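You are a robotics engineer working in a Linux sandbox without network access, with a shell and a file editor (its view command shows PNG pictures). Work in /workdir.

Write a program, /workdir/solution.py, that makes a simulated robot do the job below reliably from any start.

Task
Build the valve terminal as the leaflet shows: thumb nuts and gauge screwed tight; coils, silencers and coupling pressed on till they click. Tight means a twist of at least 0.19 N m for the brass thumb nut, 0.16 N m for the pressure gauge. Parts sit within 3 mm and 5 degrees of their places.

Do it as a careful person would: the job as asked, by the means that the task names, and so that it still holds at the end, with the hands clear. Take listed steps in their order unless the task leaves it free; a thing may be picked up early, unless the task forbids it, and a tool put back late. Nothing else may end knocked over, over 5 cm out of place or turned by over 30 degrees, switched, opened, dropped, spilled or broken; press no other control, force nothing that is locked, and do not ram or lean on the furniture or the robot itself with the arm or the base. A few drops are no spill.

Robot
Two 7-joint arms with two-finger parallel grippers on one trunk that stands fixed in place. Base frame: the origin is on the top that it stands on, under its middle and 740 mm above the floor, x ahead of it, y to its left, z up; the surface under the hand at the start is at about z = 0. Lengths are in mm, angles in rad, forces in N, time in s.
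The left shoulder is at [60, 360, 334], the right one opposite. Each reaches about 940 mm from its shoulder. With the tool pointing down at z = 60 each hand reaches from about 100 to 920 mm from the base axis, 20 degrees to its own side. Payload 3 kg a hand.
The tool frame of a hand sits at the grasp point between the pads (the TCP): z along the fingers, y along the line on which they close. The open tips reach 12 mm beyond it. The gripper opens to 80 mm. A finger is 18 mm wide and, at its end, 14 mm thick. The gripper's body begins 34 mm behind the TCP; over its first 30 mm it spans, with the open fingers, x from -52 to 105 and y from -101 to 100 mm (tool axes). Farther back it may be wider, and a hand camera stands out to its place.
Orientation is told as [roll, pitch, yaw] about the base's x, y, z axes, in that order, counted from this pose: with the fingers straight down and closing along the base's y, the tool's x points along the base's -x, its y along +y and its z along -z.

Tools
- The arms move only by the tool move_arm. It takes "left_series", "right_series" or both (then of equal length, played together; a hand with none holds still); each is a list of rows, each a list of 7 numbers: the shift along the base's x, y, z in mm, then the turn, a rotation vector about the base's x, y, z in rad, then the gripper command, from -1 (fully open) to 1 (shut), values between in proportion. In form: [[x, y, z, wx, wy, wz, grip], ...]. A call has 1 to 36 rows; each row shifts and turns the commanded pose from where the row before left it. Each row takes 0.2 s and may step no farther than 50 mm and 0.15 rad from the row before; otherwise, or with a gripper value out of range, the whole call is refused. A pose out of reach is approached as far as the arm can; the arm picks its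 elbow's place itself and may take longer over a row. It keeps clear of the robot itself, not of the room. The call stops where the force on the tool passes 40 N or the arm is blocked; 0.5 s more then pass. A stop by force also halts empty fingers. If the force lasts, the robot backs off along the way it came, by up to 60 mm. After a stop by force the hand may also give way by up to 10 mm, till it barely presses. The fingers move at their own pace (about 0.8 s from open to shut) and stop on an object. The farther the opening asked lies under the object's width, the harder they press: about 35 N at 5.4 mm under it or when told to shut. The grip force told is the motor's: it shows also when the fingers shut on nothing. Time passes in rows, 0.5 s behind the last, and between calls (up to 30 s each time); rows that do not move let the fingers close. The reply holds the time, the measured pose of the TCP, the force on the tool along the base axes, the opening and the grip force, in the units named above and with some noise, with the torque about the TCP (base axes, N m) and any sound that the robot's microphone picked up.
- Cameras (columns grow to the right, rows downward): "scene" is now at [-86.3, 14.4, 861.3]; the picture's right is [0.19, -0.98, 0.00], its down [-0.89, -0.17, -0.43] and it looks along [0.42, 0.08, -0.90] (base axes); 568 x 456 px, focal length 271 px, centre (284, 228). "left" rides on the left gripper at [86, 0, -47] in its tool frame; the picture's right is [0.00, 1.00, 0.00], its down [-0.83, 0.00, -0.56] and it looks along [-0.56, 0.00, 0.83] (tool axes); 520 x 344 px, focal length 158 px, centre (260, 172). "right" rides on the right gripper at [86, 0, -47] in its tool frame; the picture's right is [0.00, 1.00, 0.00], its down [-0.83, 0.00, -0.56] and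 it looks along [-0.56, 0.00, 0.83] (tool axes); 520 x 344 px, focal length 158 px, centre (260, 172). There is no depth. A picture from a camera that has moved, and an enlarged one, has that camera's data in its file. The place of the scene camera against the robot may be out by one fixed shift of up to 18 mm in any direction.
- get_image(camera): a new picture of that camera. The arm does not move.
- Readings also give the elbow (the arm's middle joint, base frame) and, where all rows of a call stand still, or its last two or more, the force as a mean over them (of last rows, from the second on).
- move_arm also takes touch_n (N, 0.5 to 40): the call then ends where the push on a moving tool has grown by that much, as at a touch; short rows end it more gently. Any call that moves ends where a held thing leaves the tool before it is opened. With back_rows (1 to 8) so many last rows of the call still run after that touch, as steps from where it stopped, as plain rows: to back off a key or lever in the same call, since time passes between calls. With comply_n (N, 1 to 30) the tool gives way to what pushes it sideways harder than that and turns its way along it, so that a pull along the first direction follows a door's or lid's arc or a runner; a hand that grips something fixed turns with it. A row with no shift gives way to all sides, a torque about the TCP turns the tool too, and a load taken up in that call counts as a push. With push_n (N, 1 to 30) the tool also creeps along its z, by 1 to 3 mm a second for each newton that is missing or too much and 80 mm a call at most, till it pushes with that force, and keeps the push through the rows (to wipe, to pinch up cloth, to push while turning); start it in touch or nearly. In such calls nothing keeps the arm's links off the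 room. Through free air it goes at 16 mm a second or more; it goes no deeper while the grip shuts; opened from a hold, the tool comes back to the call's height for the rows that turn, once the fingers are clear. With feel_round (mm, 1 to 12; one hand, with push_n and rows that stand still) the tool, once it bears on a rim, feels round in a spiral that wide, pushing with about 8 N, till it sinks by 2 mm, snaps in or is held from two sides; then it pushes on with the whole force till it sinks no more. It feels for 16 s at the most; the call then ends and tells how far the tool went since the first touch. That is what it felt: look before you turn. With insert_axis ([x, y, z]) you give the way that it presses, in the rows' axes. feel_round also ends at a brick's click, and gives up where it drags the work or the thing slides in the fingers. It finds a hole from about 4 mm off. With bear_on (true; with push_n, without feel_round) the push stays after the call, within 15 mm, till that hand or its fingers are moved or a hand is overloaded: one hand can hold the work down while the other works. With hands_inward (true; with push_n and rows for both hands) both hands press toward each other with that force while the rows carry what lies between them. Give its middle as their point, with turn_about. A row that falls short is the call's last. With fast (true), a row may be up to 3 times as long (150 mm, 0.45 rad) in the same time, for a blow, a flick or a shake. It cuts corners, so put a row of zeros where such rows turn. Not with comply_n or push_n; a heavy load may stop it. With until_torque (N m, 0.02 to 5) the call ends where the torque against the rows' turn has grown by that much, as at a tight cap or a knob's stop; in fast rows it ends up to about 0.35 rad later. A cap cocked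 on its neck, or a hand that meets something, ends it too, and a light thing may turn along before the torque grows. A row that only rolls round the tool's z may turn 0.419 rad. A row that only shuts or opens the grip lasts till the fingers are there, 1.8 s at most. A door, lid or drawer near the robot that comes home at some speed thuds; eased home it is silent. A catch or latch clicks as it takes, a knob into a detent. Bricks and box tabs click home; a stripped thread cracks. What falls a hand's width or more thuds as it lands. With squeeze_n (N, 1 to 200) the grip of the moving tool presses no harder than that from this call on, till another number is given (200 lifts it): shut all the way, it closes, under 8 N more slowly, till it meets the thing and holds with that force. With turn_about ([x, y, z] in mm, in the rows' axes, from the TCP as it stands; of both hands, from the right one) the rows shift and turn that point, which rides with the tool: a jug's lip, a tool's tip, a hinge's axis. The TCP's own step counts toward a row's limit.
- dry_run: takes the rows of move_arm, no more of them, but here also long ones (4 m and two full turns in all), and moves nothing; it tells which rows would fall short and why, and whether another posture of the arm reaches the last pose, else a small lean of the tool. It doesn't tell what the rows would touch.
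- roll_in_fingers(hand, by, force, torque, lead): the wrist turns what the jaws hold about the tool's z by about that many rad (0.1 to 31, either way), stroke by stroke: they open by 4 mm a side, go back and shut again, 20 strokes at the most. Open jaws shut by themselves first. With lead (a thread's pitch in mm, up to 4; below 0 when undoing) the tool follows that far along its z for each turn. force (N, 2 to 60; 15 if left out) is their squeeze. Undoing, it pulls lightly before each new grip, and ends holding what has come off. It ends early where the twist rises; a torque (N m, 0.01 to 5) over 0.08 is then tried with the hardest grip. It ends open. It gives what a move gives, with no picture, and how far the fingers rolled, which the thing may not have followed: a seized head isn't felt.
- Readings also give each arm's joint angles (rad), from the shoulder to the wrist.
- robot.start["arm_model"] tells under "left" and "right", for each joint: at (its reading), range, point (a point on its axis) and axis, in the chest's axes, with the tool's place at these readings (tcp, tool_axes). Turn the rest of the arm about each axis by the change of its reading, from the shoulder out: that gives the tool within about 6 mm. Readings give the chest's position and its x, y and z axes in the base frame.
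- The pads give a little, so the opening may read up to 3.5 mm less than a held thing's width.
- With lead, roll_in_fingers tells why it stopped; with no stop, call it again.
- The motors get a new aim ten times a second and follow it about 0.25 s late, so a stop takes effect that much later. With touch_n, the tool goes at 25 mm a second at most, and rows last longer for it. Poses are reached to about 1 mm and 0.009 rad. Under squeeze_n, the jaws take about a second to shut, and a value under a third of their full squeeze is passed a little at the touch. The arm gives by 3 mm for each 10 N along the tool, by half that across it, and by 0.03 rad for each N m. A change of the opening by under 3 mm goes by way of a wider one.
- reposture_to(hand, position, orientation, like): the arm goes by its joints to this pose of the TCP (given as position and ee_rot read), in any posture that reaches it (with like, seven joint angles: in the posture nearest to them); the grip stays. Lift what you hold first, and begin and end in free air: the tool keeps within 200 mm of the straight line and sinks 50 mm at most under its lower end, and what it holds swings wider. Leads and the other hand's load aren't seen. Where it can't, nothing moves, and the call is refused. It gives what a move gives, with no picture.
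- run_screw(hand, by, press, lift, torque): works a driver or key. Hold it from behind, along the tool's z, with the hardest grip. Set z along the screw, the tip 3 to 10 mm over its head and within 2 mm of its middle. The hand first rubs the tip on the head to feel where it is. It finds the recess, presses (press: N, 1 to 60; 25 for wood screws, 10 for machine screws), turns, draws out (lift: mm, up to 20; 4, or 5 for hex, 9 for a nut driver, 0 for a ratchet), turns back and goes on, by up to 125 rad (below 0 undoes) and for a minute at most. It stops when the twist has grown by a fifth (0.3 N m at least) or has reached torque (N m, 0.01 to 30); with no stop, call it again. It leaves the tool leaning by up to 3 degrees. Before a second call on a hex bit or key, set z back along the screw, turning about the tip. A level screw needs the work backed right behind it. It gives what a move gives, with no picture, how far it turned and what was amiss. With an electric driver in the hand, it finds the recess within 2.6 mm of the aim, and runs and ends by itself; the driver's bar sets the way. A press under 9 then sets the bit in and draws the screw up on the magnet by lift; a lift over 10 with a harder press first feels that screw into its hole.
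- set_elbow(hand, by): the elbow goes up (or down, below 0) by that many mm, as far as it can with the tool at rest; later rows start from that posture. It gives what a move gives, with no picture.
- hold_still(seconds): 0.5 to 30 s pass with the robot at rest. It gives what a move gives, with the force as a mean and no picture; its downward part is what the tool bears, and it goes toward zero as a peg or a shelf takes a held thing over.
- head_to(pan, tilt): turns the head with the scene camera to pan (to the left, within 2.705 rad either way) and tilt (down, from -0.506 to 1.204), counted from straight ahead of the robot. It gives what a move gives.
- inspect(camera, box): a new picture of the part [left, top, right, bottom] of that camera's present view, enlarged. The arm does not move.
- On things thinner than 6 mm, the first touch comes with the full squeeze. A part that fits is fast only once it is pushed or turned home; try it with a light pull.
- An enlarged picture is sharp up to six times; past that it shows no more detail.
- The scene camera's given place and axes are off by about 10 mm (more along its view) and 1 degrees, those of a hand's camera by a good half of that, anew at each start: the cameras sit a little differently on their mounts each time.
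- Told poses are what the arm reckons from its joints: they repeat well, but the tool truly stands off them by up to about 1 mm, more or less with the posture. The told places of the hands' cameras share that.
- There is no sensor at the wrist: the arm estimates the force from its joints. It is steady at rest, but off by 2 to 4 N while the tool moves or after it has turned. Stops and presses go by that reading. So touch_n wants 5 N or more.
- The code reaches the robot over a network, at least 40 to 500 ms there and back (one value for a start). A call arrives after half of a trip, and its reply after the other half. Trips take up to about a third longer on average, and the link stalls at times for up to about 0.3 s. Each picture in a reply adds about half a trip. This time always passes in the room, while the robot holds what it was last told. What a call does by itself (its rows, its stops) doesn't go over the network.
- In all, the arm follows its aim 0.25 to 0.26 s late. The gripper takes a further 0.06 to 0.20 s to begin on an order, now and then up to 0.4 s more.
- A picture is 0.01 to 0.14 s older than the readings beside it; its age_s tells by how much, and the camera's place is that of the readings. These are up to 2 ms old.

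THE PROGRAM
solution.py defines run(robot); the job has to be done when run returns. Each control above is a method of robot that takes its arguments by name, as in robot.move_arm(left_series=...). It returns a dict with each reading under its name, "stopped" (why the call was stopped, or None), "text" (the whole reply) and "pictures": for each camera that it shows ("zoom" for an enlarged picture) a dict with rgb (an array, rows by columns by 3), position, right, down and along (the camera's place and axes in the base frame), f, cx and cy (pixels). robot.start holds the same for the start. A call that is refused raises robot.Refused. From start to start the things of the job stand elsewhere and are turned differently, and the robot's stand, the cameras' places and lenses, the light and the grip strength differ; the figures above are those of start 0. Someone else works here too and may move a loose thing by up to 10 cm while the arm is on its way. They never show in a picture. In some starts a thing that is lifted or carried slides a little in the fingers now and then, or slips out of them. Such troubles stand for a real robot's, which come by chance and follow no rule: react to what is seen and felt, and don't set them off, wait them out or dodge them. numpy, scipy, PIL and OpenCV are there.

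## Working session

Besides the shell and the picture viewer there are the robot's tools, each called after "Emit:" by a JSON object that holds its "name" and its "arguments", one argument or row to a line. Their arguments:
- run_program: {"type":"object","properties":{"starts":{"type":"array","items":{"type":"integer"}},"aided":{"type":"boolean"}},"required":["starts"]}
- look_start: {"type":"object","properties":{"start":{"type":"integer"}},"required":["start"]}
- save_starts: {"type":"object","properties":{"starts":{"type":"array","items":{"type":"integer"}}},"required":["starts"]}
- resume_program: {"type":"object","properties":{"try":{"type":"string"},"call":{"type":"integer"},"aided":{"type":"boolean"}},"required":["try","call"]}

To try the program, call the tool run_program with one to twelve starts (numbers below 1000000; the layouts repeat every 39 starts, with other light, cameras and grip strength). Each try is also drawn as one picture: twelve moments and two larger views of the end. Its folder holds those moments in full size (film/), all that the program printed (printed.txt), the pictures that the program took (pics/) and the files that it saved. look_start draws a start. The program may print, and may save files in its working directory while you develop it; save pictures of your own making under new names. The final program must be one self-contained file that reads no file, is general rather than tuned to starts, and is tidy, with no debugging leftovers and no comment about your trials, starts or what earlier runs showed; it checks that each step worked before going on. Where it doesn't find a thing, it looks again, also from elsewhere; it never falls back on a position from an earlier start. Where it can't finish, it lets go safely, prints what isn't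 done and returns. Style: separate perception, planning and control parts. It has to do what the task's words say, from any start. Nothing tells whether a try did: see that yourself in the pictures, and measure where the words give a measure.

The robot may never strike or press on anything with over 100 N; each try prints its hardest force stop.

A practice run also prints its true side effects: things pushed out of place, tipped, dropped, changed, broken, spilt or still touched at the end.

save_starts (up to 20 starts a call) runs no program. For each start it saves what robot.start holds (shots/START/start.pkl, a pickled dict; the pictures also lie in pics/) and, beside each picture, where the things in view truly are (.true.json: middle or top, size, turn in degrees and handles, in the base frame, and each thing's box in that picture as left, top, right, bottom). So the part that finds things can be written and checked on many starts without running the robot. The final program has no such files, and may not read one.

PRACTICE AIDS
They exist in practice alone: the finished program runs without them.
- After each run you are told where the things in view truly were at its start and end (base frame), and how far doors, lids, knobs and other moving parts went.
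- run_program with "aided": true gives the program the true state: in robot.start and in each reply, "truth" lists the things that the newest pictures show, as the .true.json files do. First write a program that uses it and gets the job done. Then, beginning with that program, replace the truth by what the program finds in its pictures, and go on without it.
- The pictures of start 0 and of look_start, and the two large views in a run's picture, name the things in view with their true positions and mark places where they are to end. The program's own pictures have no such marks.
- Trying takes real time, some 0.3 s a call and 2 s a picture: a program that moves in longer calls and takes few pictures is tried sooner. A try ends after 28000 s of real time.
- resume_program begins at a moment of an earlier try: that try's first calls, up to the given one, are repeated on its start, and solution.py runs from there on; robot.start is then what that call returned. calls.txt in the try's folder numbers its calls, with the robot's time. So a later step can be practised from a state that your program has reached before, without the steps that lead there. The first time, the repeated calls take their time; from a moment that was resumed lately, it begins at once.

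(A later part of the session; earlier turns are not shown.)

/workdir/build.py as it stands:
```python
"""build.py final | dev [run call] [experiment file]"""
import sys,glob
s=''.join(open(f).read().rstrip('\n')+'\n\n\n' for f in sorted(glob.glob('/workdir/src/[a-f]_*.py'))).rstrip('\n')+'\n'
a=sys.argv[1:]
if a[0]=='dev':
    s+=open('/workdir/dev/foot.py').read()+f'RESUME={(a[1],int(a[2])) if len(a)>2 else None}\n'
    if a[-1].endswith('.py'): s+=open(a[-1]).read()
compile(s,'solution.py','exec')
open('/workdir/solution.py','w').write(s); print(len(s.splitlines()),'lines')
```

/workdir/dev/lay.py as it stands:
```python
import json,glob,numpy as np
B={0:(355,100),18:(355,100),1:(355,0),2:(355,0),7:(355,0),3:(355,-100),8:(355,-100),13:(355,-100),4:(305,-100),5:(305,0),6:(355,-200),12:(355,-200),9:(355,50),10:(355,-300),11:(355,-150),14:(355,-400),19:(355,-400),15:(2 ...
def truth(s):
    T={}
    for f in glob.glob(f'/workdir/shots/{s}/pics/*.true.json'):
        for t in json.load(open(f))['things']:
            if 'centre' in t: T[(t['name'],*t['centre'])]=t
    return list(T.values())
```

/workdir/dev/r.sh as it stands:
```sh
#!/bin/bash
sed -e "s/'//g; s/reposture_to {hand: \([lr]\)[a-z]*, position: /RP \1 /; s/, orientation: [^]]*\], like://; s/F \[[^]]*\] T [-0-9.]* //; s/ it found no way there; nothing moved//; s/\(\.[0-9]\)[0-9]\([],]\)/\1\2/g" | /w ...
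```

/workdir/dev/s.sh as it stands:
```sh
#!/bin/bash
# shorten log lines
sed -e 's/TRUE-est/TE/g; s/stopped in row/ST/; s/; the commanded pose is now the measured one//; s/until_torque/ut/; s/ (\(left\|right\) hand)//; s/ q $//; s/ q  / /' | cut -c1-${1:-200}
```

```bash
cd /workdir/dev; export OMP_NUM_THREADS=1 OPENBLAS_NUM_THREADS=1; nproc; cat k.py; (timeout 500 python k.py 15 5 > /tmp/k1.txt 2>&1 &  timeout 500 python k.py 4 14 > /tmp/k2.txt 2>&1; wait); tail -n 12 /tmp/k1.txt /tmp/k2.txt | cut -c1-250
```

```text
1
"""kinematic dry test: python k.py layouts..."""
import sys,glob,time,pickle,collections
_s=''.join(open(f).read().rstrip('\n')+'\n\n\n' for f in sorted(glob.glob('/workdir/src/[a-f]_*.py')))
open('/tmp/k_src.py','w').write(_s); exec(compile(_s,'/tmp/k_src.py','exec'))
import lay
def _t(T): return f'[{T[0,3]:.0f},{T[1,3]:.0f},{T[2,3]:.0f} h{np.degrees(wrapped(heading_of(T))):.0f} l{-np.degrees(np.arctan2(T[2,0],-T[2,2])):.0f}]'
class Fake:
    class Refused(Exception): pass
    def __init__(s,n):
        s.start=pickle.load(open(f'/workdir/shots/{n}/start.pkl','rb')); s.K={h:Kinematics(h) for h in SIDES}
        s.q={h:np.array(s.start[h+'_joint angles']) for h in SIDES}; s.o={h:80. for h in SIDES}; s.t=0; s.c=collections.Counter()
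        s.T={h:pose(s.start[h+'_position'],Rotation.from_euler('xyz',s.start[h+'_ee_rot']).as_rotvec())@tool_pose((0,0,0),0) for h in SIDES}; s.w=0
    def reply(s,text=''):
        r={'stopped':None,'text':text}
        for h in SIDES:
            T=s.T[h]; r.update({h+'_position':T[:3,3].tolist(),h+'_ee_rot':Rotation.from_matrix((T@tool_pose((0,0,0),0))[:3,:3]).as_euler('xyz'),h+'_joint angles':s.q[h],h+'_opening':s.o[h]})
        return r
    def go(s,h,rows):
        q,T=s.q[h],s.T[h]
        for r in rows:
            for G in between(T,moved(T,r[:3],r[3:6])):
                n=s.K[h].solve(q,G)
                if n is None: return q,T,False
                q,T=n,G
        return q,T,True
    def move_arm(s,**k):
        h='left' if 'left_series' in k else 'right'; rows=k[h+'_series']
        assert len(rows)<=36 and max(norm(r[:3]) for r in rows)<=50
        s.q[h],s.T[h],ok=s.go(h,rows); s.o[h]=(1-rows[-1][6])*40 or s.w; s.t+=.2*len(rows)+.7
        return s.reply()
    def dry_run(s,**k):
        h='left' if 'left_series' in k else 'right'
        return s.reply('every row is in reach' if s.go(h,k[h+'_series'])[2] else 'no')
    def reposture_to(s,hand,position,orientation,like):
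        G=pose(position,Rotation.from_euler('xyz',orientation).as_rotvec())@tool_pose((0,0,0),0)
        q=np.array(like); a,b=s.T[hand][:3,3],G[:3,3]; sw=np.array([s.K[hand].chain(x)[0][:3,3] for x in np.linspace(s.q[hand],q,12)])
        d=unit(b-a); off=sw-a; off=off-np.clip(off@d,0,norm(b-a))[:,None]*d
        if norm(off,axis=1).max()>200 or sw[:,2].min()<min(a[2],b[2])-50: s.c['refused']+=1; raise s.Refused()
        s.q[hand],s.T[hand]=q,G; s.t+=2.5; s.c['rep']+=1
        return s.reply()
def test(n,V=False):
    R=Fake(n); j=Job(R); M=pose((*lay.B[n],0)); t0=time.process_time()
    for arm in j.arms.values():
        arm.rise(308); arm.move(drawn_in(arm.links,arm.aim,420)); arm.park(Room([Thing(UNSEEN, pose())]))
    room=Room([Thing(SURROUNDINGS,M),usual_leaflet(M)]); cal={}
    for arm in sorted(j.arms.values(),key=lambda a:a.links.polar(M)[0]):
        cal[arm.side]=sum(arm.gets_to(t,room) for t in calibration_poses(arm.links,M)); arm.park(room)
    j.bench=b=Bench({h:M for h in cal if cal[h]>=3}); j.planner=Planner(b); b.fix(usual_leaflet(M)); b.seen[:]=True
    for t in lay.truth(n):
        k=next((p for p in PARTS if p.name.split()[-1]==t['name'].split()[-1]),None)
        if k and not any(norm(o.middle[:2]-t['centre'][:2])<8 for o in b.loose):
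            P=pose((*t['centre'][:2],10*(k is PLATE)),(0,0,np.radians(t['yaw']+90)))
            if t['tilt']>30: P=P@k.rests[1]
            b.loose.append(Thing(k,P))
    import os
    if os.path.exists(f'/tmp/bench_{n}.pkl'):
        class U(pickle.Unpickler):
            def persistent_load(s,n): return globals()[n]
        o=U(open(f'/tmp/bench_{n}.pkl','rb')).load(); b.loose,b.keep_out,b.fixed[1]=[t for t in o.loose if t.match>.62],o.keep_out,o.fixed[1]
    Arm.look=lambda *a,**k:[]
    def stock(s,v,p,close=False):
        f=[t for t in s.loose if norm(t.middle[:2]-p.mean(0)[:2])<100]
        for t in f: t.match=1
        return f
    Bench.take_stock=stock
    G=globals(); G['fit_pose']=lambda v,t,*a,**k:Thing(t.kind,t.pose); G['fit_load']=lambda v,t,l:l; G['fit_seated']=lambda v,t,o:t
    def take(s,g): R.w=g.width; s.grip(0); s.grasp=g
    Arm.take=take
    Job.insert=lambda s,step:s.arm.follow([raised(s.arm.aim,step.part.thread-step.part.entry-5)])
    Job.run_down=lambda s,step,st,gap:(s.arm.screw(st.angle,1),s.arm.regrip(st.tool,st.opening)); Job.tighten=lambda *a:True
    Job.search=lambda s:iter([0])
    def sd(s,f=Job.set_down):
        R.c['setdown']+=1; f(s); t=b.loose[-1]; r=min(t.kind.rests,key=lambda r:norm(r[2,:3]-t.pose[2,:3]))
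        A=t.pose@inv(r); b.loose[-1]=Thing(t.kind,pose((*A[:2,3],0),(0,0,bearing(A[:3,0])))@r)
    j.set_down=lambda:sd(j)
    worst=(0,'')
    for work,step in j.agenda:
        if work==PUT_ON and not any(t.kind is step.part for t in b.loose): b.seated.append(Thing(step.part,M@step.seat)); continue
        R.w=step.part.widths[1]; j.planner.detours=[]; t=time.process_time(); side=j.arm and j.arm.side
        try: j.persist(j.put_on,step) if work==PUT_ON else j.persist(j.screw,step,True)
        except LookupError as e:
            print('   FAIL',work,step.part.name,e,[t.middle.round() for t in b.loose if t.kind is step.part]); b.seated.append(Thing(step.part,M@step.seat))
            if j.arm: j.arm.grasp=None
        worst=max(worst,(round(time.process_time()-t,1),step.part.name)); R.c['swap']+=side!=j.arm.side
        if V: print(work,step.part.name,j.arm.side,_t(j.arm.tool),j.arm.joints.round(1),f'{time.process_time()-t:.1f}')
    j.persist(j.withdraw)
    print(n,lay.B[n],cal,f't{R.t:.0f} cpu{time.process_time()-t0:.0f}',worst,dict(R.c),flush=True)
if __name__=='__main__':
    for n in sys.argv[1:]:
        if n!='v': test(int(n),'v' in sys.argv)
==> /tmp/k1.txt <==
15 (255, -150) {'right': 5, 'left': 5} t768 cpu84 (20.9, 'silencer') {'rep': 126, 'setdown': 4, 'swap': 5}
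5 (305, 0) {'right': 5, 'left': 5} t727 cpu60 (15.3, 'valve coil') {'rep': 118, 'swap': 5, 'setdown': 2}

==> /tmp/k2.txt <==
4 (305, -100) {'right': 5, 'left': 5} t770 cpu82 (14.2, 'thumb nut') {'rep': 126, 'setdown': 3, 'swap': 6}
trying again: the right arm finds no way to [ 287. -430.  114.]
14 (355, -400) {'right': 5, 'left': 5} t801 cpu78 (9.1, 'valve coil') {'rep': 179, 'swap': 8, 'setdown': 1}
```

```bash
cd /workdir; python build.py dev; df -h /workdir | tail -1; cat > dev/sum.sh <<'E'
#!/bin/bash
# sum.sh RUN : mishaps and force stops per start
for f in /workdir/runs/$1*/out.txt; do echo "--- $(basename $(dirname $f)) $(tail -1 $f | cut -c1-60) refused $(grep -c REFUSED $f)"
awk '/^==/{s=$3} /^trying again|^giving up|Error|leant on/{sub(/trying again: (the )?/,""); if (/leant on/) $0="LEANT"; print "  " NR " s" s " " substr($0,1,80)} /passed its limit/&&/^  #/{print "  " NR " s" s " FORCE STOP"}' $f | uniq -f1 | head -${2:-12}; done
E
chmod +x dev/sum.sh
```

```text
2254 lines
/dev/vda        252G  3.1G   79G   4% /
```

Emit:
{"name": "run_program", "arguments": {
  "starts": [82,83,93,92,88,39,45,50,55,56,58,47],
  "aided": true
}}

```text
start 82: the program ran to its end; ended at 1145 s after 691 calls; force stops 0; side effects: none; picture: runs/025_start82/film.png
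truly, at the start (base frame, mm): seal plate middle [235.0, 102.0, 12.0], turned -91.0 degrees; solenoid valve middle [497.0, 207.0, 26.0], turned 179.0 degrees; seal plate middle [229.0, 146.0, 12.0], turned -93.0 degrees; solenoid valve middle [337.0, 269.0, 26.0], turned -52.0 degrees; seal plate middle [225.0, 215.0, 12.0], turned -88.0 degrees; blanking block middle [318.0, 135.0, 14.0], turned -87.0 degrees; seal plate middle [230.0, 266.0, 12.0], turned -90.0 degrees; solenoid valve middle [390.0, 86.0, 26.0], turned -175.0 degrees; clamp bar middle [404.0, -295.0, 4.0], turned -94.0 degrees; brass thumb nut middle [42.0, -241.0, 8.0], turned -73.0 degrees; brass thumb nut middle [382.0, -120.0, 8.0], turned -122.0 degrees; valve coil middle [369.0, 3.0, 14.0], turned -121.0 degrees; valve coil middle [114.0, 62.0, 14.0], turned -169.0 degrees; valve coil middle [454.0, -200.0, 14.0], turned -163.0 degrees; pressure gauge middle [331.0, -299.0, 17.0], turned -59.0 degrees; silencer middle [192.0, 19.0, 23.0], turned 121.0 degrees
truly, at the end (base frame, mm): seal plate middle [305.0, -34.0, 30.0], turned -90.0 degrees; solenoid valve middle [305.0, -34.0, 58.0], turned -90.0 degrees; solenoid valve middle [305.0, -166.0, 58.0], turned -90.0 degrees; seal plate middle [305.0, -78.0, 30.0], turned -90.0 degrees; blanking block middle [305.0, -122.0, 46.0], turned -90.0 degrees; solenoid valve middle [305.0, -78.0, 58.0], turned -90.0 degrees; clamp bar middle [289.0, -100.0, 64.0], turned 90.0 degrees; brass thumb nut middle [42.0, -241.0, 8.0], turned -73.0 degrees; brass thumb nut middle [289.0, 8.0, 76.0], turned -110.0 degrees; valve coil middle [369.0, 3.0, 14.0], turned -121.0 degrees; valve coil middle [114.0, 62.0, 14.0], turned -169.0 degrees; valve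 coil middle [454.0, -200.0, 14.0], turned -163.0 degrees; pressure gauge middle [331.0, -299.0, 17.0], turned -59.0 degrees; silencer middle [192.0, 19.0, 23.0], turned 121.0 degrees; silencer middle [274.0, -338.0, 23.0], turned -46.0 degrees
^^^^^^^^^^^^^^^^^
  File "solution.py", line 1707, in hop
    reply = self.read(self.robot.reposture_to(hand=self.side, position=tool[:3, 3].tolist(),
                      ~~~~~~~~~~~~~~~~~~~~~~~^^^^^^^^^^^^^^^^^^^^^^^^^^^^^^^^^^^^^^^^^^^^^^^
                                              orientation=angles.tolist(), like=end.tolist()))
                                              ^^^^^^^^^^^^^^^^^^^^^^^^^^^^^^^^^^^^^^^^^^^^^^^
  File "solution.py", line 2179, in g
    if s.t > s.limit: raise SystemError('dev limit')
                      ^^^^^^^^^^^^^^^^^^^^^^^^^^^^^^
SystemError: dev limit

start 83: the program ran to its end; ended at 1548 s after 901 calls; force stops 2, the hardest at 40 N; side effects: none; picture: runs/025_start83/film.png
truly, at the start (base frame, mm): seal plate middle [230.0, 192.0, 12.0], turned -86.0 degrees; solenoid valve middle [412.0, -33.0, 26.0], turned -150.0 degrees; seal plate middle [232.0, 245.0, 12.0], turned -97.0 degrees; solenoid valve middle [495.0, 338.0, 26.0], turned 80.0 degrees; seal plate middle [230.0, 322.0, 12.0], turned -90.0 degrees; blanking block middle [229.0, 431.0, 14.0], turned 121.0 degrees; seal plate middle [230.0, 366.0, 12.0], turned -90.0 degrees; solenoid valve middle [403.0, 381.0, 26.0], turned -136.0 degrees; clamp bar middle [447.0, -240.0, 4.0], turned 91.0 degrees; brass thumb nut middle [432.0, 36.0, 8.0], turned -1.0 degrees; brass thumb nut middle [175.0, -377.0, 8.0], turned -77.0 degrees; valve coil middle [300.0, 239.0, 14.0], turned 28.0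 degrees; valve coil middle [129.0, 199.0, 14.0], turned -79.0 degrees; valve coil middle [412.0, 183.0, 14.0], turned -20.0 degrees; pressure gauge middle [315.0, -318.0, 17.0], turned 89.0 degrees; silencer middle [301.0, -207.0, 23.0], turned -103.0 degrees
truly, at the end (base frame, mm): seal plate middle [305.0, 66.0, 30.0], turned 90.0 degrees; solenoid valve middle [305.0, 66.0, 57.0], turned -90.0 degrees; seal plate middle [305.0, 22.0, 30.0], turned -90.0 degrees; solenoid valve middle [305.0, 22.0, 57.0], turned -90.0 degrees; seal plate middle [305.0, -22.0, 30.0], turned -90.0 degrees; blanking block middle [305.0, -22.0, 46.0], turned -90.0 degrees; seal plate middle [305.0, -66.0, 30.0], turned 90.0 degrees; solenoid valve middle [305.0, -66.0, 57.0], turned -90.0 degrees; clamp bar middle [289.0, 0.0, 64.0], turned -90.0 degrees; brass thumb nut middle [289.0, 108.0, 75.0], turned -51.0 degrees; brass thumb nut middle [289.0, -108.0, 75.0], turned 2.0 degrees; valve coil middle [319.0, 66.0, 74.0], turned -32.0 degrees; valve coil middle [319.0, -66.0, 74.0], turned -19.0 degrees; valve coil middle [319.0, 22.0, 74.0], turned -20.0 degrees; pressure gauge middle [237.0, -30.0, 38.0], turned 149.0 degrees; silencer middle [237.0, 90.0, 39.0], turned 162.0 degrees

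start 93: the program ran to its end; ended at 1940 s after 1180 calls; force stops 1, the hardest at 40 N; side effects: none; picture: runs/025_start93/film.png
truly, at the start (base frame, mm): seal plate middle [179.0, 42.0, 12.0], turned -104.0 degrees; solenoid valve middle [293.0, 41.0, 26.0], turned -79.0 degrees; seal plate middle [178.0, 102.0, 12.0], turned -81.0 degrees; solenoid valve middle [378.0, -99.0, 26.0], turned -18.0 degrees; seal plate middle [188.0, 171.0, 12.0], turned -88.0 degrees; blanking block middle [37.0, 189.0, 14.0], turned 38.0 degrees; seal plate middle [180.0, 216.0, 12.0], turned -90.0 degrees; solenoid valve middle [368.0, 299.0, 26.0], turned -71.0 degrees; clamp bar middle [450.0, -387.0, 4.0], turned 172.0 degrees; brass thumb nut middle [141.0, -135.0, 8.0], turned -156.0 degrees; brass thumb nut middle [233.0, -330.0, 8.0], turned 135.0 degrees; valve coil middle [357.0, -10.0, 14.0], turned 85.0 degrees; valve coil middle [370.0, -197.0, 14.0], turned 89.0 degrees; valve coil middle [332.0, 107.0, 14.0], turned -97.0 degrees; pressure gauge middle [220.0, -556.0, 17.0], turned 120.0 degrees; silencer middle [278.0, -450.0, 23.0], turned -143.0 degrees
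truly, at the end (base frame, mm): solenoid valve middle [255.0, -128.0, 58.0], turned -90.0 degrees; solenoid valve middle [255.0, -84.0, 58.0], turned -90.0 degrees; blanking block middle [255.0, -172.0, 46.0], turned -90.0 degrees; solenoid valve middle [255.0, -216.0, 57.0], turned -90.0 degrees; clamp bar middle [239.0, -151.0, 64.0], turned -90.0 degrees; brass thumb nut middle [239.0, -42.0, 76.0], turned -98.0 degrees; brass thumb nut middle [239.0, -258.0, 75.0], turned -110.0 degrees; valve coil middle [269.0, -128.0, 74.0], turned 33.0 degrees; valve coil middle [269.0, -216.0, 74.0], turned 104.0 degrees; valve coil middle [269.0, -84.0, 74.0], turned -157.0 degrees; pressure gauge middle [187.0, -180.0, 38.0], turned 32.0 degrees; silencer middle [278.0, -450.0, 23.0], turned -143.0 degrees; valve leaflet middle [523.0, -93.0, 133.0], turned -93.0 degrees; cylinder cap middle [330.0, 365.0, 7.0], turned -90.0 degrees; cylinder cap middle [255.0, 365.0, 7.0], turned -90.0 degrees
^^^^^^^^^^^^^^^^^
  File "solution.py", line 1707, in hop
    reply = self.read(self.robot.reposture_to(hand=self.side, position=tool[:3, 3].tolist(),
                      ~~~~~~~~~~~~~~~~~~~~~~~^^^^^^^^^^^^^^^^^^^^^^^^^^^^^^^^^^^^^^^^^^^^^^^
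                                              orientation=angles.tolist(), like=end.tolist()))
                                              ^^^^^^^^^^^^^^^^^^^^^^^^^^^^^^^^^^^^^^^^^^^^^^^
  File "solution.py", line 2179, in g
    if s.t > s.limit: raise SystemError('dev limit')
                      ^^^^^^^^^^^^^^^^^^^^^^^^^^^^^^
SystemError: dev limit

start 92: the program ran to its end; ended at 1464 s after 878 calls; force stops 1, the hardest at 42 N; side effects: none; picture: runs/025_start92/film.png
truly, at the start (base frame, mm): seal plate middle [277.0, -199.0, 12.0], turned -86.0 degrees; solenoid valve middle [135.0, -106.0, 26.0], turned 73.0 degrees; seal plate middle [279.0, -141.0, 12.0], turned -90.0 degrees; solenoid valve middle [400.0, -21.0, 26.0], turned 59.0 degrees; seal plate middle [285.0, -89.0, 12.0], turned -83.0 degrees; blanking block middle [119.0, -182.0, 14.0], turned -175.0 degrees; seal plate middle [280.0, -34.0, 12.0], turned -90.0 degrees; solenoid valve middle [451.0, -198.0, 26.0], turned 136.0 degrees; clamp bar middle [505.0, -705.0, 4.0], turned -166.0 degrees; valve coil middle [456.0, -426.0, 14.0], turned 95.0 degrees; valve coil middle [372.0, -211.0, 14.0], turned 146.0 degrees; valve coil middle [211.0, -247.0, 14.0], turned -83.0 degrees; silencer middle [464.0, -277.0, 23.0], turned -146.0 degrees; hose coupling middle [440.0, -481.0, 17.0], turned 84.0 degrees; cylinder cap middle [430.0, 115.0, 7.0], turned -90.0 degrees; valve leaflet middle [662.0, -347.0, 133.0], turned -87.0 degrees
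truly, at the end (base frame, mm): solenoid valve middle [355.0, -466.0, 57.0], turned -90.0 degrees; solenoid valve middle [355.0, -334.0, 57.0], turned -90.0 degrees; blanking block middle [355.0, -422.0, 46.0], turned 90.0 degrees; solenoid valve middle [355.0, -378.0, 57.0], turned -90.0 degrees; clamp bar middle [339.0, -400.0, 64.0], turned -90.0 degrees; brass thumb nut middle [339.0, -292.0, 75.0], turned -100.0 degrees; brass thumb nut middle [339.0, -508.0, 75.0], turned 160.0 degrees; valve coil middle [369.0, -378.0, 74.0], turned -129.0 degrees; valve coil middle [369.0, -334.0, 74.0], turned -155.0 degrees; valve coil middle [369.0, -466.0, 74.0], turned -159.0 degrees; pressure gauge middle [287.0, -430.0, 38.0], turned -106.0 degrees; silencer middle [287.0, -310.0, 39.0], turned 12.0 degrees; silencer middle [287.0, -490.0, 39.0], turned 149.0 degrees; hose coupling middle [287.0, -370.0, 33.0], turned 130.0 degrees

start 88: the program ran to its end; ended at 540 s after 319 calls; force stops 0; side effects: none; picture: runs/025_start88/film.png
truly, at the start (base frame, mm): seal plate middle [285.0, -103.0, 12.0], turned -88.0 degrees; solenoid valve middle [89.0, -128.0, 26.0], turned -142.0 degrees; seal plate middle [281.0, -50.0, 12.0], turned -103.0 degrees; solenoid valve middle [206.0, 0.0, 26.0], turned -29.0 degrees; seal plate middle [286.0, 19.0, 12.0], turned -97.0 degrees; blanking block middle [386.0, -111.0, 14.0], turned -117.0 degrees; seal plate middle [280.0, 66.0, 12.0], turned -90.0 degrees; solenoid valve middle [408.0, 0.0, 26.0], turned -59.0 degrees; brass thumb nut middle [446.0, -530.0, 8.0], turned 131.0 degrees; brass thumb nut middle [525.0, -571.0, 8.0], turned -48.0 degrees; valve coil middle [441.0, -281.0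, 14.0], turned -113.0 degrees; valve coil middle [433.0, -334.0, 14.0], turned -17.0 degrees; valve coil middle [175.0, 61.0, 14.0], turned 73.0 degrees; pressure gauge middle [226.0, -651.0, 17.0], turned -26.0 degrees; silencer middle [492.0, -513.0, 23.0], turned -66.0 degrees; silencer middle [183.0, -275.0, 23.0], turned -123.0 degrees
truly, at the end (base frame, mm): solenoid valve middle [89.0, -128.0, 26.0], turned -142.0 degrees; solenoid valve middle [355.0, -234.0, 58.0], turned -90.0 degrees; seal plate middle [355.0, -366.0, 30.0], turned -90.0 degrees; blanking block middle [355.0, -322.0, 46.0], turned -90.0 degrees; seal plate middle [355.0, -322.0, 30.0], turned -90.0 degrees; solenoid valve middle [355.0, -278.0, 58.0], turned -90.0 degrees; brass thumb nut middle [446.0, -530.0, 8.0], turned 131.0 degrees; brass thumb nut middle [525.0, -571.0, 8.0], turned -48.0 degrees; valve coil middle [393.0, 110.0, 14.0], turned -83.0 degrees; valve coil middle [591.0, -692.0, 14.0], turned -91.0 degrees; valve coil middle [175.0, 61.0, 14.0], turned 73.0 degrees; silencer middle [492.0, -513.0, 23.0], turned -66.0 degrees; silencer middle [183.0, -275.0, 23.0], turned -123.0 degrees; hose coupling middle [476.0, -616.0, 17.0], turned 85.0 degrees

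start 39: the program ran to its end; ended at 911 s after 414 calls; force stops 2, the hardest at 40 N; side effects: none; picture: runs/025_start39/film.png
truly, at the start (base frame, mm): seal plate middle [280.0, 303.0, 12.0], turned -83.0 degrees; solenoid valve middle [216.0, 9.0, 26.0], turned -21.0 degrees; seal plate middle [274.0, 363.0, 12.0], turned -96.0 degrees; solenoid valve middle [423.0, 148.0, 26.0], turned 143.0 degrees; seal plate middle [277.0, 408.0, 12.0], turned -88.0 degrees; blanking block middle [547.0, 404.0, 14.0], turned -99.0 degrees; seal plate middle [284.0, 463.0, 12.0], turned -87.0 degrees; solenoid valve middle [398.0, 501.0, 26.0], turned -82.0 degrees; clamp bar middle [555.0, -171.0, 4.0], turned 27.0 degrees; brass thumb nut middle [461.0, 31.0, 8.0], turned -10.0 degrees; brass thumb nut middle [379.0, -118.0, 8.0], turned 164.0 degrees; valve coil middle [467.0, 251.0, 14.0], turned -45.0 degrees; valve coil middle [190.0, 92.0, 14.0], turned 84.0 degrees; valve coil middle [398.0, 354.0, 14.0], turned -144.0 degrees; pressure gauge middle [150.0, -127.0, 17.0], turned 122.0 degrees; silencer middle [95.0, -226.0, 23.0], turned 143.0 degrees
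truly, at the end (base frame, mm): seal plate middle [355.0, 166.0, 30.0], turned 90.0 degrees; solenoid valve middle [355.0, 166.0, 58.0], turned -90.0 degrees; seal plate middle [355.0, 122.0, 30.0], turned 90.0 degrees; solenoid valve middle [423.0, 148.0, 25.0], turned 143.0 degrees; seal plate middle [355.0, 78.0, 30.0], turned -90.0 degrees; blanking block middle [355.0, 78.0, 46.0], turned 90.0 degrees; seal plate middle [355.0, 34.0, 30.0], turned 90.0 degrees; solenoid valve middle [355.0, 122.0, 58.0], turned -90.0 degrees; clamp bar middle [555.0, -171.0, 4.0], turned 27.0 degrees; brass thumb nut middle [565.0, 509.0, 8.0], turned -11.0 degrees; brass thumb nut middle [379.0, -118.0, 8.0], turned 164.0 degrees; valve coil middle [467.0, -50.0, 14.0], turned -75.0 degrees; valve coil middle [190.0, 92.0, 14.0], turned 84.0 degrees; valve coil middle [398.0, 354.0, 14.0], turned -144.0 degrees; pressure gauge middle [150.0, -127.0, 17.0], turned 122.0 degrees; silencer middle [95.0, -226.0, 23.0], turned 143.0 degrees
^^^^^^^^^^^^^^^^^
  File "solution.py", line 1707, in hop
    reply = self.read(self.robot.reposture_to(hand=self.side, position=tool[:3, 3].tolist(),
                      ~~~~~~~~~~~~~~~~~~~~~~~^^^^^^^^^^^^^^^^^^^^^^^^^^^^^^^^^^^^^^^^^^^^^^^
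                                              orientation=angles.tolist(), like=end.tolist()))
                                              ^^^^^^^^^^^^^^^^^^^^^^^^^^^^^^^^^^^^^^^^^^^^^^^
  File "solution.py", line 2179, in g
    if s.t > s.limit: raise SystemError('dev limit')
                      ^^^^^^^^^^^^^^^^^^^^^^^^^^^^^^
SystemError: dev limit

start 45: the program ran to its end; ended at 1784 s after 956 calls; force stops 1, the hardest at 40 N; side effects: none; picture: runs/025_start45/film.png
truly, at the start (base frame, mm): seal plate middle [280.0, -2.0, 12.0], turned -90.0 degrees; solenoid valve middle [404.0, 60.0, 26.0], turned 101.0 degrees; seal plate middle [276.0, 66.0, 12.0], turned -99.0 degrees; solenoid valve middle [100.0, -46.0, 26.0], turned 53.0 degrees; seal plate middle [287.0, 115.0, 12.0], turned -87.0 degrees; blanking block middle [141.0, 230.0, 14.0], turned 52.0 degrees; seal plate middle [274.0, 166.0, 12.0], turned -88.0 degrees; solenoid valve middle [393.0, 135.0, 26.0], turned 97.0 degrees; clamp bar middle [432.0, -148.0, 4.0], turned -80.0 degrees; brass thumb nut middle [216.0, -238.0, 8.0], turned -97.0 degrees; brass thumb nut middle [379.0, -381.0, 8.0], turned 100.0 degrees; valve coil middle [299.0, 236.0, 14.0], turned 109.0 degrees; valve coil middle [238.0, -186.0, 14.0], turned -90.0 degrees; valve coil middle [541.0, 138.0, 14.0], turned -2.0 degrees; pressure gauge middle [597.0, -429.0, 17.0], turned 19.0 degrees; silencer middle [333.0, -361.0, 23.0], turned -62.0 degrees
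truly, at the end (base frame, mm): solenoid valve middle [355.0, -134.0, 57.0], turned -90.0 degrees; solenoid valve middle [355.0, -266.0, 57.0], turned -90.0 degrees; seal plate middle [355.0, -266.0, 30.0], turned 90.0 degrees; blanking block middle [355.0, -222.0, 46.0], turned -90.0 degrees; seal plate middle [355.0, -222.0, 30.0], turned -90.0 degrees; solenoid valve middle [355.0, -178.0, 57.0], turned -90.0 degrees; clamp bar middle [339.0, -201.0, 64.0], turned 90.0 degrees; brass thumb nut middle [339.0, -308.0, 75.0], turned -5.0 degrees; brass thumb nut middle [339.0, -92.0, 75.0], turned -71.0 degrees; valve coil middle [369.0, -178.0, 74.0], turned 117.0 degrees; valve coil middle [369.0, -266.0, 74.0], turned -90.0 degrees; valve coil middle [369.0, -134.0, 74.0], turned 28.0 degrees; pressure gauge middle [287.0, -230.0, 38.0], turned -137.0 degrees; silencer middle [287.0, -290.0, 39.0], turned 132.0 degrees; silencer middle [287.0, -110.0, 39.0], turned 25.0 degrees; hose coupling middle [287.0, -170.0, 35.0], turned 6.0 degrees

start 50: the program ran to its end; ended at 1168 s after 686 calls; force stops 0; side effects: none; picture: runs/025_start50/film.png
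truly, at the start (base frame, mm): seal plate middle [272.0, 45.0, 12.0], turned -95.0 degrees; solenoid valve middle [167.0, 104.0, 26.0], turned 46.0 degrees; seal plate middle [276.0, 93.0, 12.0], turned -96.0 degrees; solenoid valve middle [471.0, 121.0, 26.0], turned 16.0 degrees; seal plate middle [283.0, 168.0, 12.0], turned -97.0 degrees; blanking block middle [357.0, 61.0, 14.0], turned 83.0 degrees; seal plate middle [275.0, 219.0, 12.0], turned -83.0 degrees; solenoid valve middle [233.0, -48.0, 26.0], turned 1.0 degrees; clamp bar middle [464.0, -211.0, 4.0], turned 59.0 degrees; brass thumb nut middle [243.0, -260.0, 8.0], turned -54.0 degrees; valve coil middle [459.0, -35.0, 14.0], turned 172.0 degrees; valve coil middle [354.0, 271.0, 14.0], turned -36.0 degrees; valve coil middle [420.0, 194.0, 14.0], turned 126.0 degrees; pressure gauge middle [442.0, -382.0, 17.0], turned -176.0 degrees; silencer middle [488.0, -354.0, 23.0], turned -78.0 degrees; valve leaflet middle [654.0, -141.0, 133.0], turned -88.0 degrees
truly, at the end (base frame, mm): solenoid valve middle [355.0, -216.0, 57.0], turned -90.0 degrees; solenoid valve middle [355.0, -128.0, 57.0], turned -90.0 degrees; blanking block middle [355.0, -172.0, 46.0], turned 90.0 degrees; solenoid valve middle [355.0, -84.0, 57.0], turned -90.0 degrees; clamp bar middle [339.0, -151.0, 64.0], turned -90.0 degrees; brass thumb nut middle [339.0, -258.0, 75.0], turned -39.0 degrees; brass thumb nut middle [339.0, -42.0, 75.0], turned -91.0 degrees; valve coil middle [369.0, -84.0, 74.0], turned -173.0 degrees; valve coil middle [369.0, -216.0, 74.0], turned 9.0 degrees; valve coil middle [369.0, -128.0, 74.0], turned 111.0 degrees; pressure gauge middle [287.0, -180.0, 38.0], turned 168.0 degrees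; silencer middle [287.0, -240.0, 39.0], turned -30.0 degrees

start 55: the program ran to its end; ended at 1050 s after 554 calls; force stops 1, the hardest at 40 N; side effects: none; picture: runs/025_start55/film.png
truly, at the start (base frame, mm): seal plate middle [224.0, 154.0, 12.0], turned -88.0 degrees; solenoid valve middle [385.0, -41.0, 26.0], turned 77.0 degrees; seal plate middle [229.0, 212.0, 12.0], turned -82.0 degrees; solenoid valve middle [100.0, -4.0, 26.0], turned -79.0 degrees; seal plate middle [232.0, 271.0, 12.0], turned -94.0 degrees; blanking block middle [-6.0, 157.0, 14.0], turned -65.0 degrees; seal plate middle [223.0, 315.0, 12.0], turned -94.0 degrees; solenoid valve middle [325.0, 166.0, 26.0], turned 128.0 degrees; clamp bar middle [367.0, -365.0, 4.0], turned 144.0 degrees; brass thumb nut middle [394.0, -149.0, 8.0], turned -174.0 degrees; brass thumb nut middle [78.0, -207.0, 8.0], turned 84.0 degrees; valve coil middle [459.0, 232.0, 14.0], turned 168.0 degrees; valve coil middle [42.0, 215.0, 14.0], turned 13.0 degrees; valve coil middle [117.0, 75.0, 14.0], turned -153.0 degrees; silencer middle [197.0, -130.0, 23.0], turned -116.0 degrees; silencer middle [393.0, -225.0, 23.0], turned 166.0 degrees
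truly, at the end (base frame, mm): solenoid valve middle [305.0, -28.0, 58.0], turned -90.0 degrees; solenoid valve middle [100.0, -4.0, 26.0], turned -79.0 degrees; seal plate middle [305.0, -72.0, 30.0], turned 90.0 degrees; blanking block middle [-6.0, 157.0, 14.0], turned -65.0 degrees; seal plate middle [305.0, -116.0, 30.0], turned -90.0 degrees; solenoid valve middle [305.0, 16.0, 58.0], turned -90.0 degrees; clamp bar middle [367.0, -365.0, 4.0], turned 144.0 degrees; brass thumb nut middle [394.0, -149.0, 8.0], turned -174.0 degrees; brass thumb nut middle [78.0, -207.0, 8.0], turned 84.0 degrees; valve coil middle [459.0, 232.0, 14.0], turned 168.0 degrees; valve coil middle [415.0, 118.0, 14.0], turned -76.0 degrees; valve coil middle [117.0, 75.0, 14.0], turned -153.0 degrees; pressure gauge middle [149.0, -453.0, 17.0], turned 178.0 degrees; silencer middle [197.0, -130.0, 23.0], turned -116.0 degrees; silencer middle [393.0, -225.0, 23.0], turned 166.0 degrees; hose coupling middle [448.0, -81.0, 17.0], turned 47.0 degrees
^^^^^^^^^^^^^^^^^
  File "solution.py", line 1707, in hop
    reply = self.read(self.robot.reposture_to(hand=self.side, position=tool[:3, 3].tolist(),
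                      ~~~~~~~~~~~~~~~~~~~~~~~^^^^^^^^^^^^^^^^^^^^^^^^^^^^^^^^^^^^^^^^^^^^^^^
                                              orientation=angles.tolist(), like=end.tolist()))
                                              ^^^^^^^^^^^^^^^^^^^^^^^^^^^^^^^^^^^^^^^^^^^^^^^
  File "solution.py", line 2179, in g
    if s.t > s.limit: raise SystemError('dev limit')
                      ^^^^^^^^^^^^^^^^^^^^^^^^^^^^^^
SystemError: dev limit

start 56: the program ran to its end; ended at 839 s after 489 calls; force stops 0; side effects: none; picture: runs/025_start56/film.png
truly, at the start (base frame, mm): seal plate middle [280.0, 154.0, 12.0], turned -85.0 degrees; solenoid valve middle [200.0, -39.0, 26.0], turned -18.0 degrees; seal plate middle [285.0, 210.0, 12.0], turned -91.0 degrees; solenoid valve middle [456.0, 278.0, 26.0], turned -135.0 degrees; seal plate middle [276.0, 276.0, 12.0], turned -91.0 degrees; blanking block middle [191.0, 351.0, 14.0], turned 170.0 degrees; seal plate middle [280.0, 316.0, 12.0], turned -90.0 degrees; solenoid valve middle [431.0, 2.0, 26.0], turned 0.0 degrees; clamp bar middle [296.0, -491.0, 4.0], turned -167.0 degrees; brass thumb nut middle [450.0, -299.0, 8.0], turned -91.0 degrees; brass thumb nut middle [145.0, -153.0, 8.0], turned -167.0 degrees; valve coil middle [385.0, 403.0, 14.0], turned -138.0 degrees; valve coil middle [381.0, 222.0, 14.0], turned -85.0 degrees; valve coil middle [156.0, 143.0, 14.0], turned -61.0 degrees; pressure gauge middle [369.0, -286.0, 17.0], turned -144.0 degrees; silencer middle [506.0, -304.0, 23.0], turned 165.0 degrees
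truly, at the end (base frame, mm): solenoid valve middle [355.0, -28.0, 58.0], turned -90.0 degrees; solenoid valve middle [456.0, 278.0, 26.0], turned -135.0 degrees; seal plate middle [355.0, -72.0, 30.0], turned 89.0 degrees; blanking block middle [191.0, 351.0, 14.0], turned 170.0 degrees; seal plate middle [355.0, -116.0, 30.0], turned -90.0 degrees; solenoid valve middle [355.0, 16.0, 58.0], turned -90.0 degrees; clamp bar middle [296.0, -491.0, 4.0], turned -167.0 degrees; brass thumb nut middle [450.0, -299.0, 8.0], turned -91.0 degrees; brass thumb nut middle [145.0, -153.0, 8.0], turned -167.0 degrees; valve coil middle [385.0, 403.0, 14.0], turned -138.0 degrees; valve coil middle [381.0, 222.0, 14.0], turned -85.0 degrees; valve coil middle [156.0, 143.0, 14.0], turned -61.0 degrees; pressure gauge middle [369.0, -286.0, 17.0], turned -144.0 degrees; silencer middle [506.0, -304.0, 23.0], turned 165.0 degrees; silencer middle [305.0, -342.0, 23.0], turned 144.0 degrees; hose coupling middle [594.0, -321.0, 17.0], turned -55.0 degrees
^^^^^^^^^^^^^^^^^
  File "solution.py", line 1707, in hop
    reply = self.read(self.robot.reposture_to(hand=self.side, position=tool[:3, 3].tolist(),
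                      ~~~~~~~~~~~~~~~~~~~~~~~^^^^^^^^^^^^^^^^^^^^^^^^^^^^^^^^^^^^^^^^^^^^^^^
                                              orientation=angles.tolist(), like=end.tolist()))
                                              ^^^^^^^^^^^^^^^^^^^^^^^^^^^^^^^^^^^^^^^^^^^^^^^
  File "solution.py", line 2179, in g
    if s.t > s.limit: raise SystemError('dev limit')
                      ^^^^^^^^^^^^^^^^^^^^^^^^^^^^^^
SystemError: dev limit

start 58: the program ran to its end; ended at 1012 s after 597 calls; force stops 4, the hardest at 43 N; side effects: none; picture: runs/025_start58/film.png
truly, at the start (base frame, mm): seal plate middle [280.0, -202.0, 12.0], turned -90.0 degrees; solenoid valve middle [52.0, -151.0, 26.0], turned 153.0 degrees; seal plate middle [283.0, -150.0, 12.0], turned -91.0 degrees; solenoid valve middle [428.0, -198.0, 26.0], turned 25.0 degrees; seal plate middle [282.0, -80.0, 12.0], turned -89.0 degrees; blanking block middle [545.0, -64.0, 14.0], turned 109.0 degrees; seal plate middle [280.0, -34.0, 12.0], turned -90.0 degrees; solenoid valve middle [476.0, -310.0, 26.0], turned 96.0 degrees; clamp bar middle [475.0, -529.0, 4.0], turned -109.0 degrees; brass thumb nut middle [219.0, -424.0, 8.0], turned 130.0 degrees; brass thumb nut middle [384.0, -681.0, 8.0], turned -127.0 degrees; valve coil middle [443.0, -50.0, 14.0], turned 56.0 degrees; valve coil middle [418.0, -311.0, 14.0], turned -95.0 degrees; valve coil middle [453.0, -378.0, 14.0], turned 93.0 degrees; pressure gauge middle [204.0, -572.0, 17.0], turned -62.0 degrees; silencer middle [251.0, -316.0, 23.0], turned 163.0 degrees
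truly, at the end (base frame, mm): seal plate middle [355.0, -466.0, 30.0], turned -90.0 degrees; solenoid valve middle [52.0, -151.0, 26.0], turned 153.0 degrees; solenoid valve middle [355.0, -378.0, 58.0], turned -91.0 degrees; blanking block middle [355.0, -422.0, 46.0], turned -90.0 degrees; solenoid valve middle [355.0, -334.0, 58.0], turned -90.0 degrees; clamp bar middle [475.0, -529.0, 4.0], turned -109.0 degrees; brass thumb nut middle [219.0, -424.0, 8.0], turned 130.0 degrees; valve coil middle [443.0, -50.0, 14.0], turned 56.0 degrees; valve coil middle [491.0, 34.0, 14.0], turned 129.0 degrees; valve coil middle [453.0, -378.0, 14.0], turned 93.0 degrees; cylinder cap middle [430.0, 115.0, 7.0], turned -90.0 degrees; valve leaflet middle [657.0, -409.0, 133.0], turned -89.0 degrees; piston spring middle [430.0, 185.0, 6.0], turned -90.0 degrees; cylinder cap middle [355.0, 115.0, 7.0], turned -90.0 degrees; cylinder leaflet middle [644.0, 360.0, 133.0], turned -90.0 degrees
^^^
  File "solution.py", line 1697, in swing
    self.follow(tools)
    ~~~~~~~~~~~^^^^^^^
  File "solution.py", line 1604, in follow
    reply = self.play(chunk, **options)
  File "solution.py", line 1595, in play
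    reply = self.read(self.robot.move_arm(**{self.side + "_series": self.rows(tools, openings)}, **options))
                      ~~~~~~~~~~~~~~~~~~~^^^^^^^^^^^^^^^^^^^^^^^^^^^^^^^^^^^^^^^^^^^^^^^^^^^^^^^^^^^^^^^^^^
  File "solution.py", line 2179, in g
    if s.t > s.limit: raise SystemError('dev limit')
                      ^^^^^^^^^^^^^^^^^^^^^^^^^^^^^^
SystemError: dev limit

start 47: the program ran to its end; ended at 1450 s after 880 calls; force stops 0; side effects: none; picture: runs/025_start47/film.png
truly, at the start (base frame, mm): seal plate middle [280.0, 98.0, 12.0], turned -90.0 degrees; solenoid valve middle [423.0, 330.0, 26.0], turned 132.0 degrees; seal plate middle [274.0, 159.0, 12.0], turned -92.0 degrees; solenoid valve middle [421.0, -80.0, 26.0], turned 52.0 degrees; seal plate middle [280.0, 208.0, 12.0], turned -94.0 degrees; blanking block middle [392.0, 256.0, 14.0], turned -79.0 degrees; seal plate middle [280.0, 266.0, 12.0], turned -90.0 degrees; solenoid valve middle [226.0, -60.0, 26.0], turned -18.0 degrees; clamp bar middle [471.0, -275.0, 4.0], turned -88.0 degrees; brass thumb nut middle [412.0, -172.0, 8.0], turned -70.0 degrees; brass thumb nut middle [215.0, -361.0, 8.0], turned 36.0 degrees; valve coil middle [491.0, 198.0, 14.0], turned -96.0 degrees; valve coil middle [226.0, 9.0, 14.0], turned -19.0 degrees; valve coil middle [443.0, 71.0, 14.0], turned -126.0 degrees; pressure gauge middle [383.0, -499.0, 17.0], turned 37.0 degrees; silencer middle [143.0, -92.0, 23.0], turned 35.0 degrees
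truly, at the end (base frame, mm): solenoid valve middle [355.0, -34.0, 57.0], turned -90.0 degrees; solenoid valve middle [355.0, -166.0, 57.0], turned -90.0 degrees; seal plate middle [355.0, -122.0, 30.0], turned -90.0 degrees; blanking block middle [355.0, -122.0, 46.0], turned -90.0 degrees; seal plate middle [355.0, -166.0, 30.0], turned -90.0 degrees; solenoid valve middle [355.0, -78.0, 57.0], turned -90.0 degrees; clamp bar middle [339.0, -100.0, 64.0], turned 90.0 degrees; brass thumb nut middle [339.0, 8.0, 75.0], turned 144.0 degrees; brass thumb nut middle [339.0, -208.0, 75.0], turned 145.0 degrees; valve coil middle [369.0, -34.0, 74.0], turned -66.0 degrees; valve coil middle [369.0, -166.0, 74.0], turned 11.0 degrees; valve coil middle [369.0, -78.0, 74.0], turned -154.0 degrees; pressure gauge middle [287.0, -130.0, 38.0], turned 94.0 degrees; silencer middle [287.0, -10.0, 39.0], turned -94.0 degrees; silencer middle [287.0, -190.0, 39.0], turned 32.0 degrees
```

```bash
cd /workdir; dev/sum.sh 025
```

```text
--- 025_start39 END t911 real 1395 cpu 340 refused 1
  125 s0 FORCE STOP
  230 s3 FORCE STOP
  668 s7     if s.t > s.limit: raise SystemError('dev limit')
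  670 s7 SystemError: dev limit
--- 025_start45 END t1784 real 2355 cpu 195 refused 65
  366 s6 left arm finds no way to [142. 232. 119.]
  664 s10 thumb nut is not where it was seen
  981 s15 right arm finds no way to [ 217. -382.  128.]
  1084 s15 hose coupling stays 0.2 mm short of its seat
  1097 s15 FORCE STOP
--- 025_start47 END t1450 real 1923 cpu 124 refused 65
  612 s10 right arm finds no way to [ 216. -363.  117.]
  682 s10 right arm finds no way to [ 216. -364.  117.]
--- 025_start50 END t1168 real 1512 cpu 91 refused 1
--- 025_start55 END t1049 real 1289 cpu 159 refused 32
  124 s0 FORCE STOP
  432 s6 left arm finds no way to [ 46. 213. 127.]
  757 s6     if s.t > s.limit: raise SystemError('dev limit')
  759 s6 SystemError: dev limit
--- 025_start56 END t839 real 1115 cpu 171 refused 0
  705 s6     if s.t > s.limit: raise SystemError('dev limit')
  707 s6 SystemError: dev limit
--- 025_start58 END t1012 real 1347 cpu 227 refused 2
  242 s1 FORCE STOP
  280 s2 FORCE STOP
  310 s3 FORCE STOP
  614 s7 right arm finds no way to [ 251. -315.  143.]
  830 s7     if s.t > s.limit: raise SystemError('dev limit')
  832 s7 SystemError: dev limit
--- 025_start82 END t1145 real 1453 cpu 257 refused 177
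  510 s10 right arm finds no way to [  38. -239.  127.]
  513 s10 right arm finds no way to [  45. -238.  127.]
  545 s10 left arm finds no way to [  45. -238.  127.]
  590 s10 right arm finds no way to [  38. -239.  127.]
  593 s10 right arm finds no way to [  45. -238.  127.]
  627 s10 left arm finds no way to [  45. -238.  127.]
  648 s10 right arm finds no way to [  38. -239.  127.]
  685 s10 right arm finds no way to [  45. -238.  127.]
  718 s10 left arm finds no way to [  45. -238.  127.]
  742 s10 right arm finds no way to [  38. -239.  127.]
  781 s10 right arm finds no way to [  45. -238.  127.]
  809 s10 left arm finds no way to [  45. -238.  127.]
--- 025_start83 END t1548 real 2064 cpu 155 refused 22
  239 s2 FORCE STOP
  256 s3 right arm finds no way to [229. 365. 115.]
  315 s3 left arm was stopped: stopped in row 1 (left hand): the force on the tool change
  375 s3 seal plate stays 13.4 mm short of its seat
  390 s3 seal plate stays 13.6 mm short of its seat
--- 025_start88 END t540 real 807 cpu 138 refused 0
  147 s0 right arm finds no way to [ 183. -275.  138.]
  150 s0 right arm finds no way to [ 182. -275.  138.]
  153 s0 right arm finds no way to [ 183. -275.  138.]
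  391 s7 right arm finds no way to [  87. -129.  119.]
  394 s7 right arm finds no way to [  86. -129.  118.]
  397 s7 right arm finds no way to [  88. -128.  124.]
  400 s7 right arm finds no way to [  87. -129.  119.]
  403 s7 right arm finds no way to [  86. -129.  118.]
  406 s7 right arm finds no way to [  88. -128.  124.]
  409 s7 right arm finds no way to [  87. -129.  119.]
  412 s7 right arm finds no way to [  86. -129.  118.]
  415 s7 right arm finds no way to [  88. -128.  124.]
--- 025_start92 END t1464 real 2051 cpu 179 refused 20
  417 s7 right arm finds no way to [ 136. -105.  124.]
  478 s8 FORCE STOP
  947 s15 right arm finds no way to [ 287. -429.  114.]
--- 025_start93 END t1940 real 2662 cpu 322 refused 17
  275 s3 FORCE STOP
  368 s6 left arm was stopped: stopped in row 5 (left hand): the held thing left the tool
  415 s6 left arm finds no way to [ 35. 191. 118.]
  419 s6 right arm finds no way to [ 35. 192. 119.]
  662 s10 right arm was stopped: stopped in row 6 (right hand): the force on the tool chan
  812 s11 left arm finds no way to [ 239. -259.  114.]
  1449 s15     if s.t > s.limit: raise SystemError('dev limit')
  1451 s15 SystemError: dev limit
```

```bash
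cd /workdir; sed -n '386,400p' runs/025_start88/out.txt | dev/r.sh 150; echo; for r in 39:7 56:6 55:6 58:7 93:15; do echo "-- $r"; awk "/^== put_on ${r#*:} /{f=1} f" runs/025_start${r%:*}/out.txt | grep '^plan\|^==\|^trying\|^drag\| dry [lr]' | cut -c1-140 | sed 's/cpu.*//' | uniq | head -7; done
```

```text
  #294 t437 RP l [466.6, -132.9, 290.5] [0.9, 0.4, 0.0, 1.5, -0.4, 1.3, -0.1]} [466.6, -132.8, 290.8] [0.329, 0.325, -1.284] o 69.7 q [0.9, 0.4, 0.1, 
  #295 t439 RP l [651.8, 305.9, 310.3] [0.0, 0.2, 0.1, 1.7, -0.3, 1.2, -0.1]} [651.8, 306.1, 309.8] [0.2, 0.225, -0.428] o 69.7 q [0.1, 0.3, 0.1, 1.8,
  #296 t441 RP l [479.3, 710.1, 324.6] [-0.8, 0.0, 0.1, 1.9, -0.1, 1.2, -0.1]} [478.6, 710.5, 325.3] [0.126, 0.141, 0.457] o 69.7 q [-0.7, 0.1, 0.1, 2
  #297 t444 RP l [102.6, 854.9, 330.1] [-1.7, -0.1, 0.2, 2.1, -0.0, 1.1, -0.0]} [104.4, 855.3, 330.1] [0.054, 0.0, 1.368] o 69.7 q [-1.6, -0.1, 0.1, 2
  #298 t446 RP l [-232.8, 698.1, 324.5] [-2.6, -0.3, 0.3, 2.4, 0.1, 1.0, -0.0]} [-232.4, 698.2, 325.0] [0.002, 0.007, 2.302] o 69.7 q [-2.5, -0.3, 0.2
trying again: the right arm finds no way to [  87. -129.  119.]
  #299 t451  {right: 1} [-232.6, -698.0, 324.3] [-0.002, 0.009, -2.306] o 74.1
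plan: solenoid valve of 1: right cost 18.7 valve(87.7,-127.9,-0.0 y-51.9 t0.0 m0.87) [86.3,-129.0,16.5 h-142 l-34] w56 o74 c0.0 
trying again: the right arm finds no way to [  86. -129.  118.]
  #300 t455  {right: 1} [-232.6, -698.0, 324.3] [-0.002, 0.009, -2.306] o 74.1
plan: solenoid valve of 1: right cost 22.2 valve(87.7,-127.9,-0.0 y-51.9 t0.0 m0.87) [87.7,-127.9,22.0 h128 l0] w24 o42 c0.0 
trying again: the right arm finds no way to [  88. -128.  124.]
  #301 t457  {right: 1} [-232.6, -698.0, 324.3] [-0.002, 0.009, -2.306] o 42.1
plan: solenoid valve of 1: right cost 34.5 valve(87.7,-127.9,-0.0 y-51.9 t0.0 m0.87) [86.5,-128.9,16.6 h38 l30] w56 o74 c0.0 
trying again: the right arm finds no way to [  87. -129.  119.]

-- 39:7
== put_on 7 solenoid valve call 246 t385
plan: solenoid valve of 1: None 
drag: None 
plan: solenoid valve of 2: left cost 9.3 nut(459.7,31.8,0.0 y-177.9 t0.0 m0.97) [459.7,31.8,15.5 h0 l0] w24.5 o42.5 c0.0 
plan: solenoid valve of 1: left cost 9.3 nut(461.9,30.9,0.0 y-179.5 t0.0 m0.94) [461.9,30.9,15.5 h0 l0] w24.5 o42.5 c0.0 
plan: solenoid valve of 1: None 
drag: None 
-- 56:6
== put_on 6 blanking block call 212 t318
plan: blanking block of 1: None 
drag: None 
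plan: blanking block of 1: None 
drag: None 
plan: blanking block of 1: None 
drag: None 
-- 55:6
== put_on 6 blanking block call 294 t525
plan: blanking block of 1: None 
drag: None 
plan: blanking block of 1: left cost 20.7 coil(42.2,216.8,0.0 y85.3 t0.0 m0.94) [45.8,213.1,25.2 h-45 l-60] w24.6 o34.6 c1.6 
trying again: the left arm finds no way to [ 46. 213. 127.]
plan: blanking block of 1: None 
drag: None 
-- 58:7
== put_on 7 solenoid valve call 308 t492
plan: solenoid valve of 1: None 
drag: None 
plan: solenoid valve of 1: right cost 23.4 silencer(252.1,-315.5,-0.0 y85.5 t0.0 m0.85) [252.1,-315.5,41.0 h-180 l0] w16 o34 c9.4 
plan: solenoid valve of 1: right cost 25.9 silencer(252.1,-315.5,-0.0 y85.5 t0.0 m0.00) [252.1,-315.5,41.0 h-180 l0] w16 o34 c9.4 
  #333 dry right hand would fall short: row 7, 8 (row 7: the arm would meet the robot's body; short by 37.0 mm and 0.052 rad; another postur
plan: solenoid valve of 1: right cost 25.9 silencer(252.1,-315.5,-0.0 y85.5 t0.0 m0.00) [252.1,-315.5,41.0 h-180 l0] w16 o34 c9.4 
-- 93:15
== put_on 15 hose coupling call 849 t1414
plan: hose coupling of 1: right cost 19.5 coupling(111.1,-464.0,0.0 y72.2 t0.0 m0.85) [111.1,-469.2,26.0 h-90 l-60] w17 o35 c0.9 
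plan: hose coupling of 1: right cost 17.5 coupling(110.3,-464.8,0.0 y70.1 t0.0 m1.00) [110.3,-470.0,26.0 h-90 l-60] w17 o35 c0.8 
plan: hose coupling of 1: right cost 5.8 coupling(243.7,-712.0,0.0 y-89.7 t0.0 m1.00) [243.7,-712.0,28.0 h-60 l0] w17 o35 c0.0 
```

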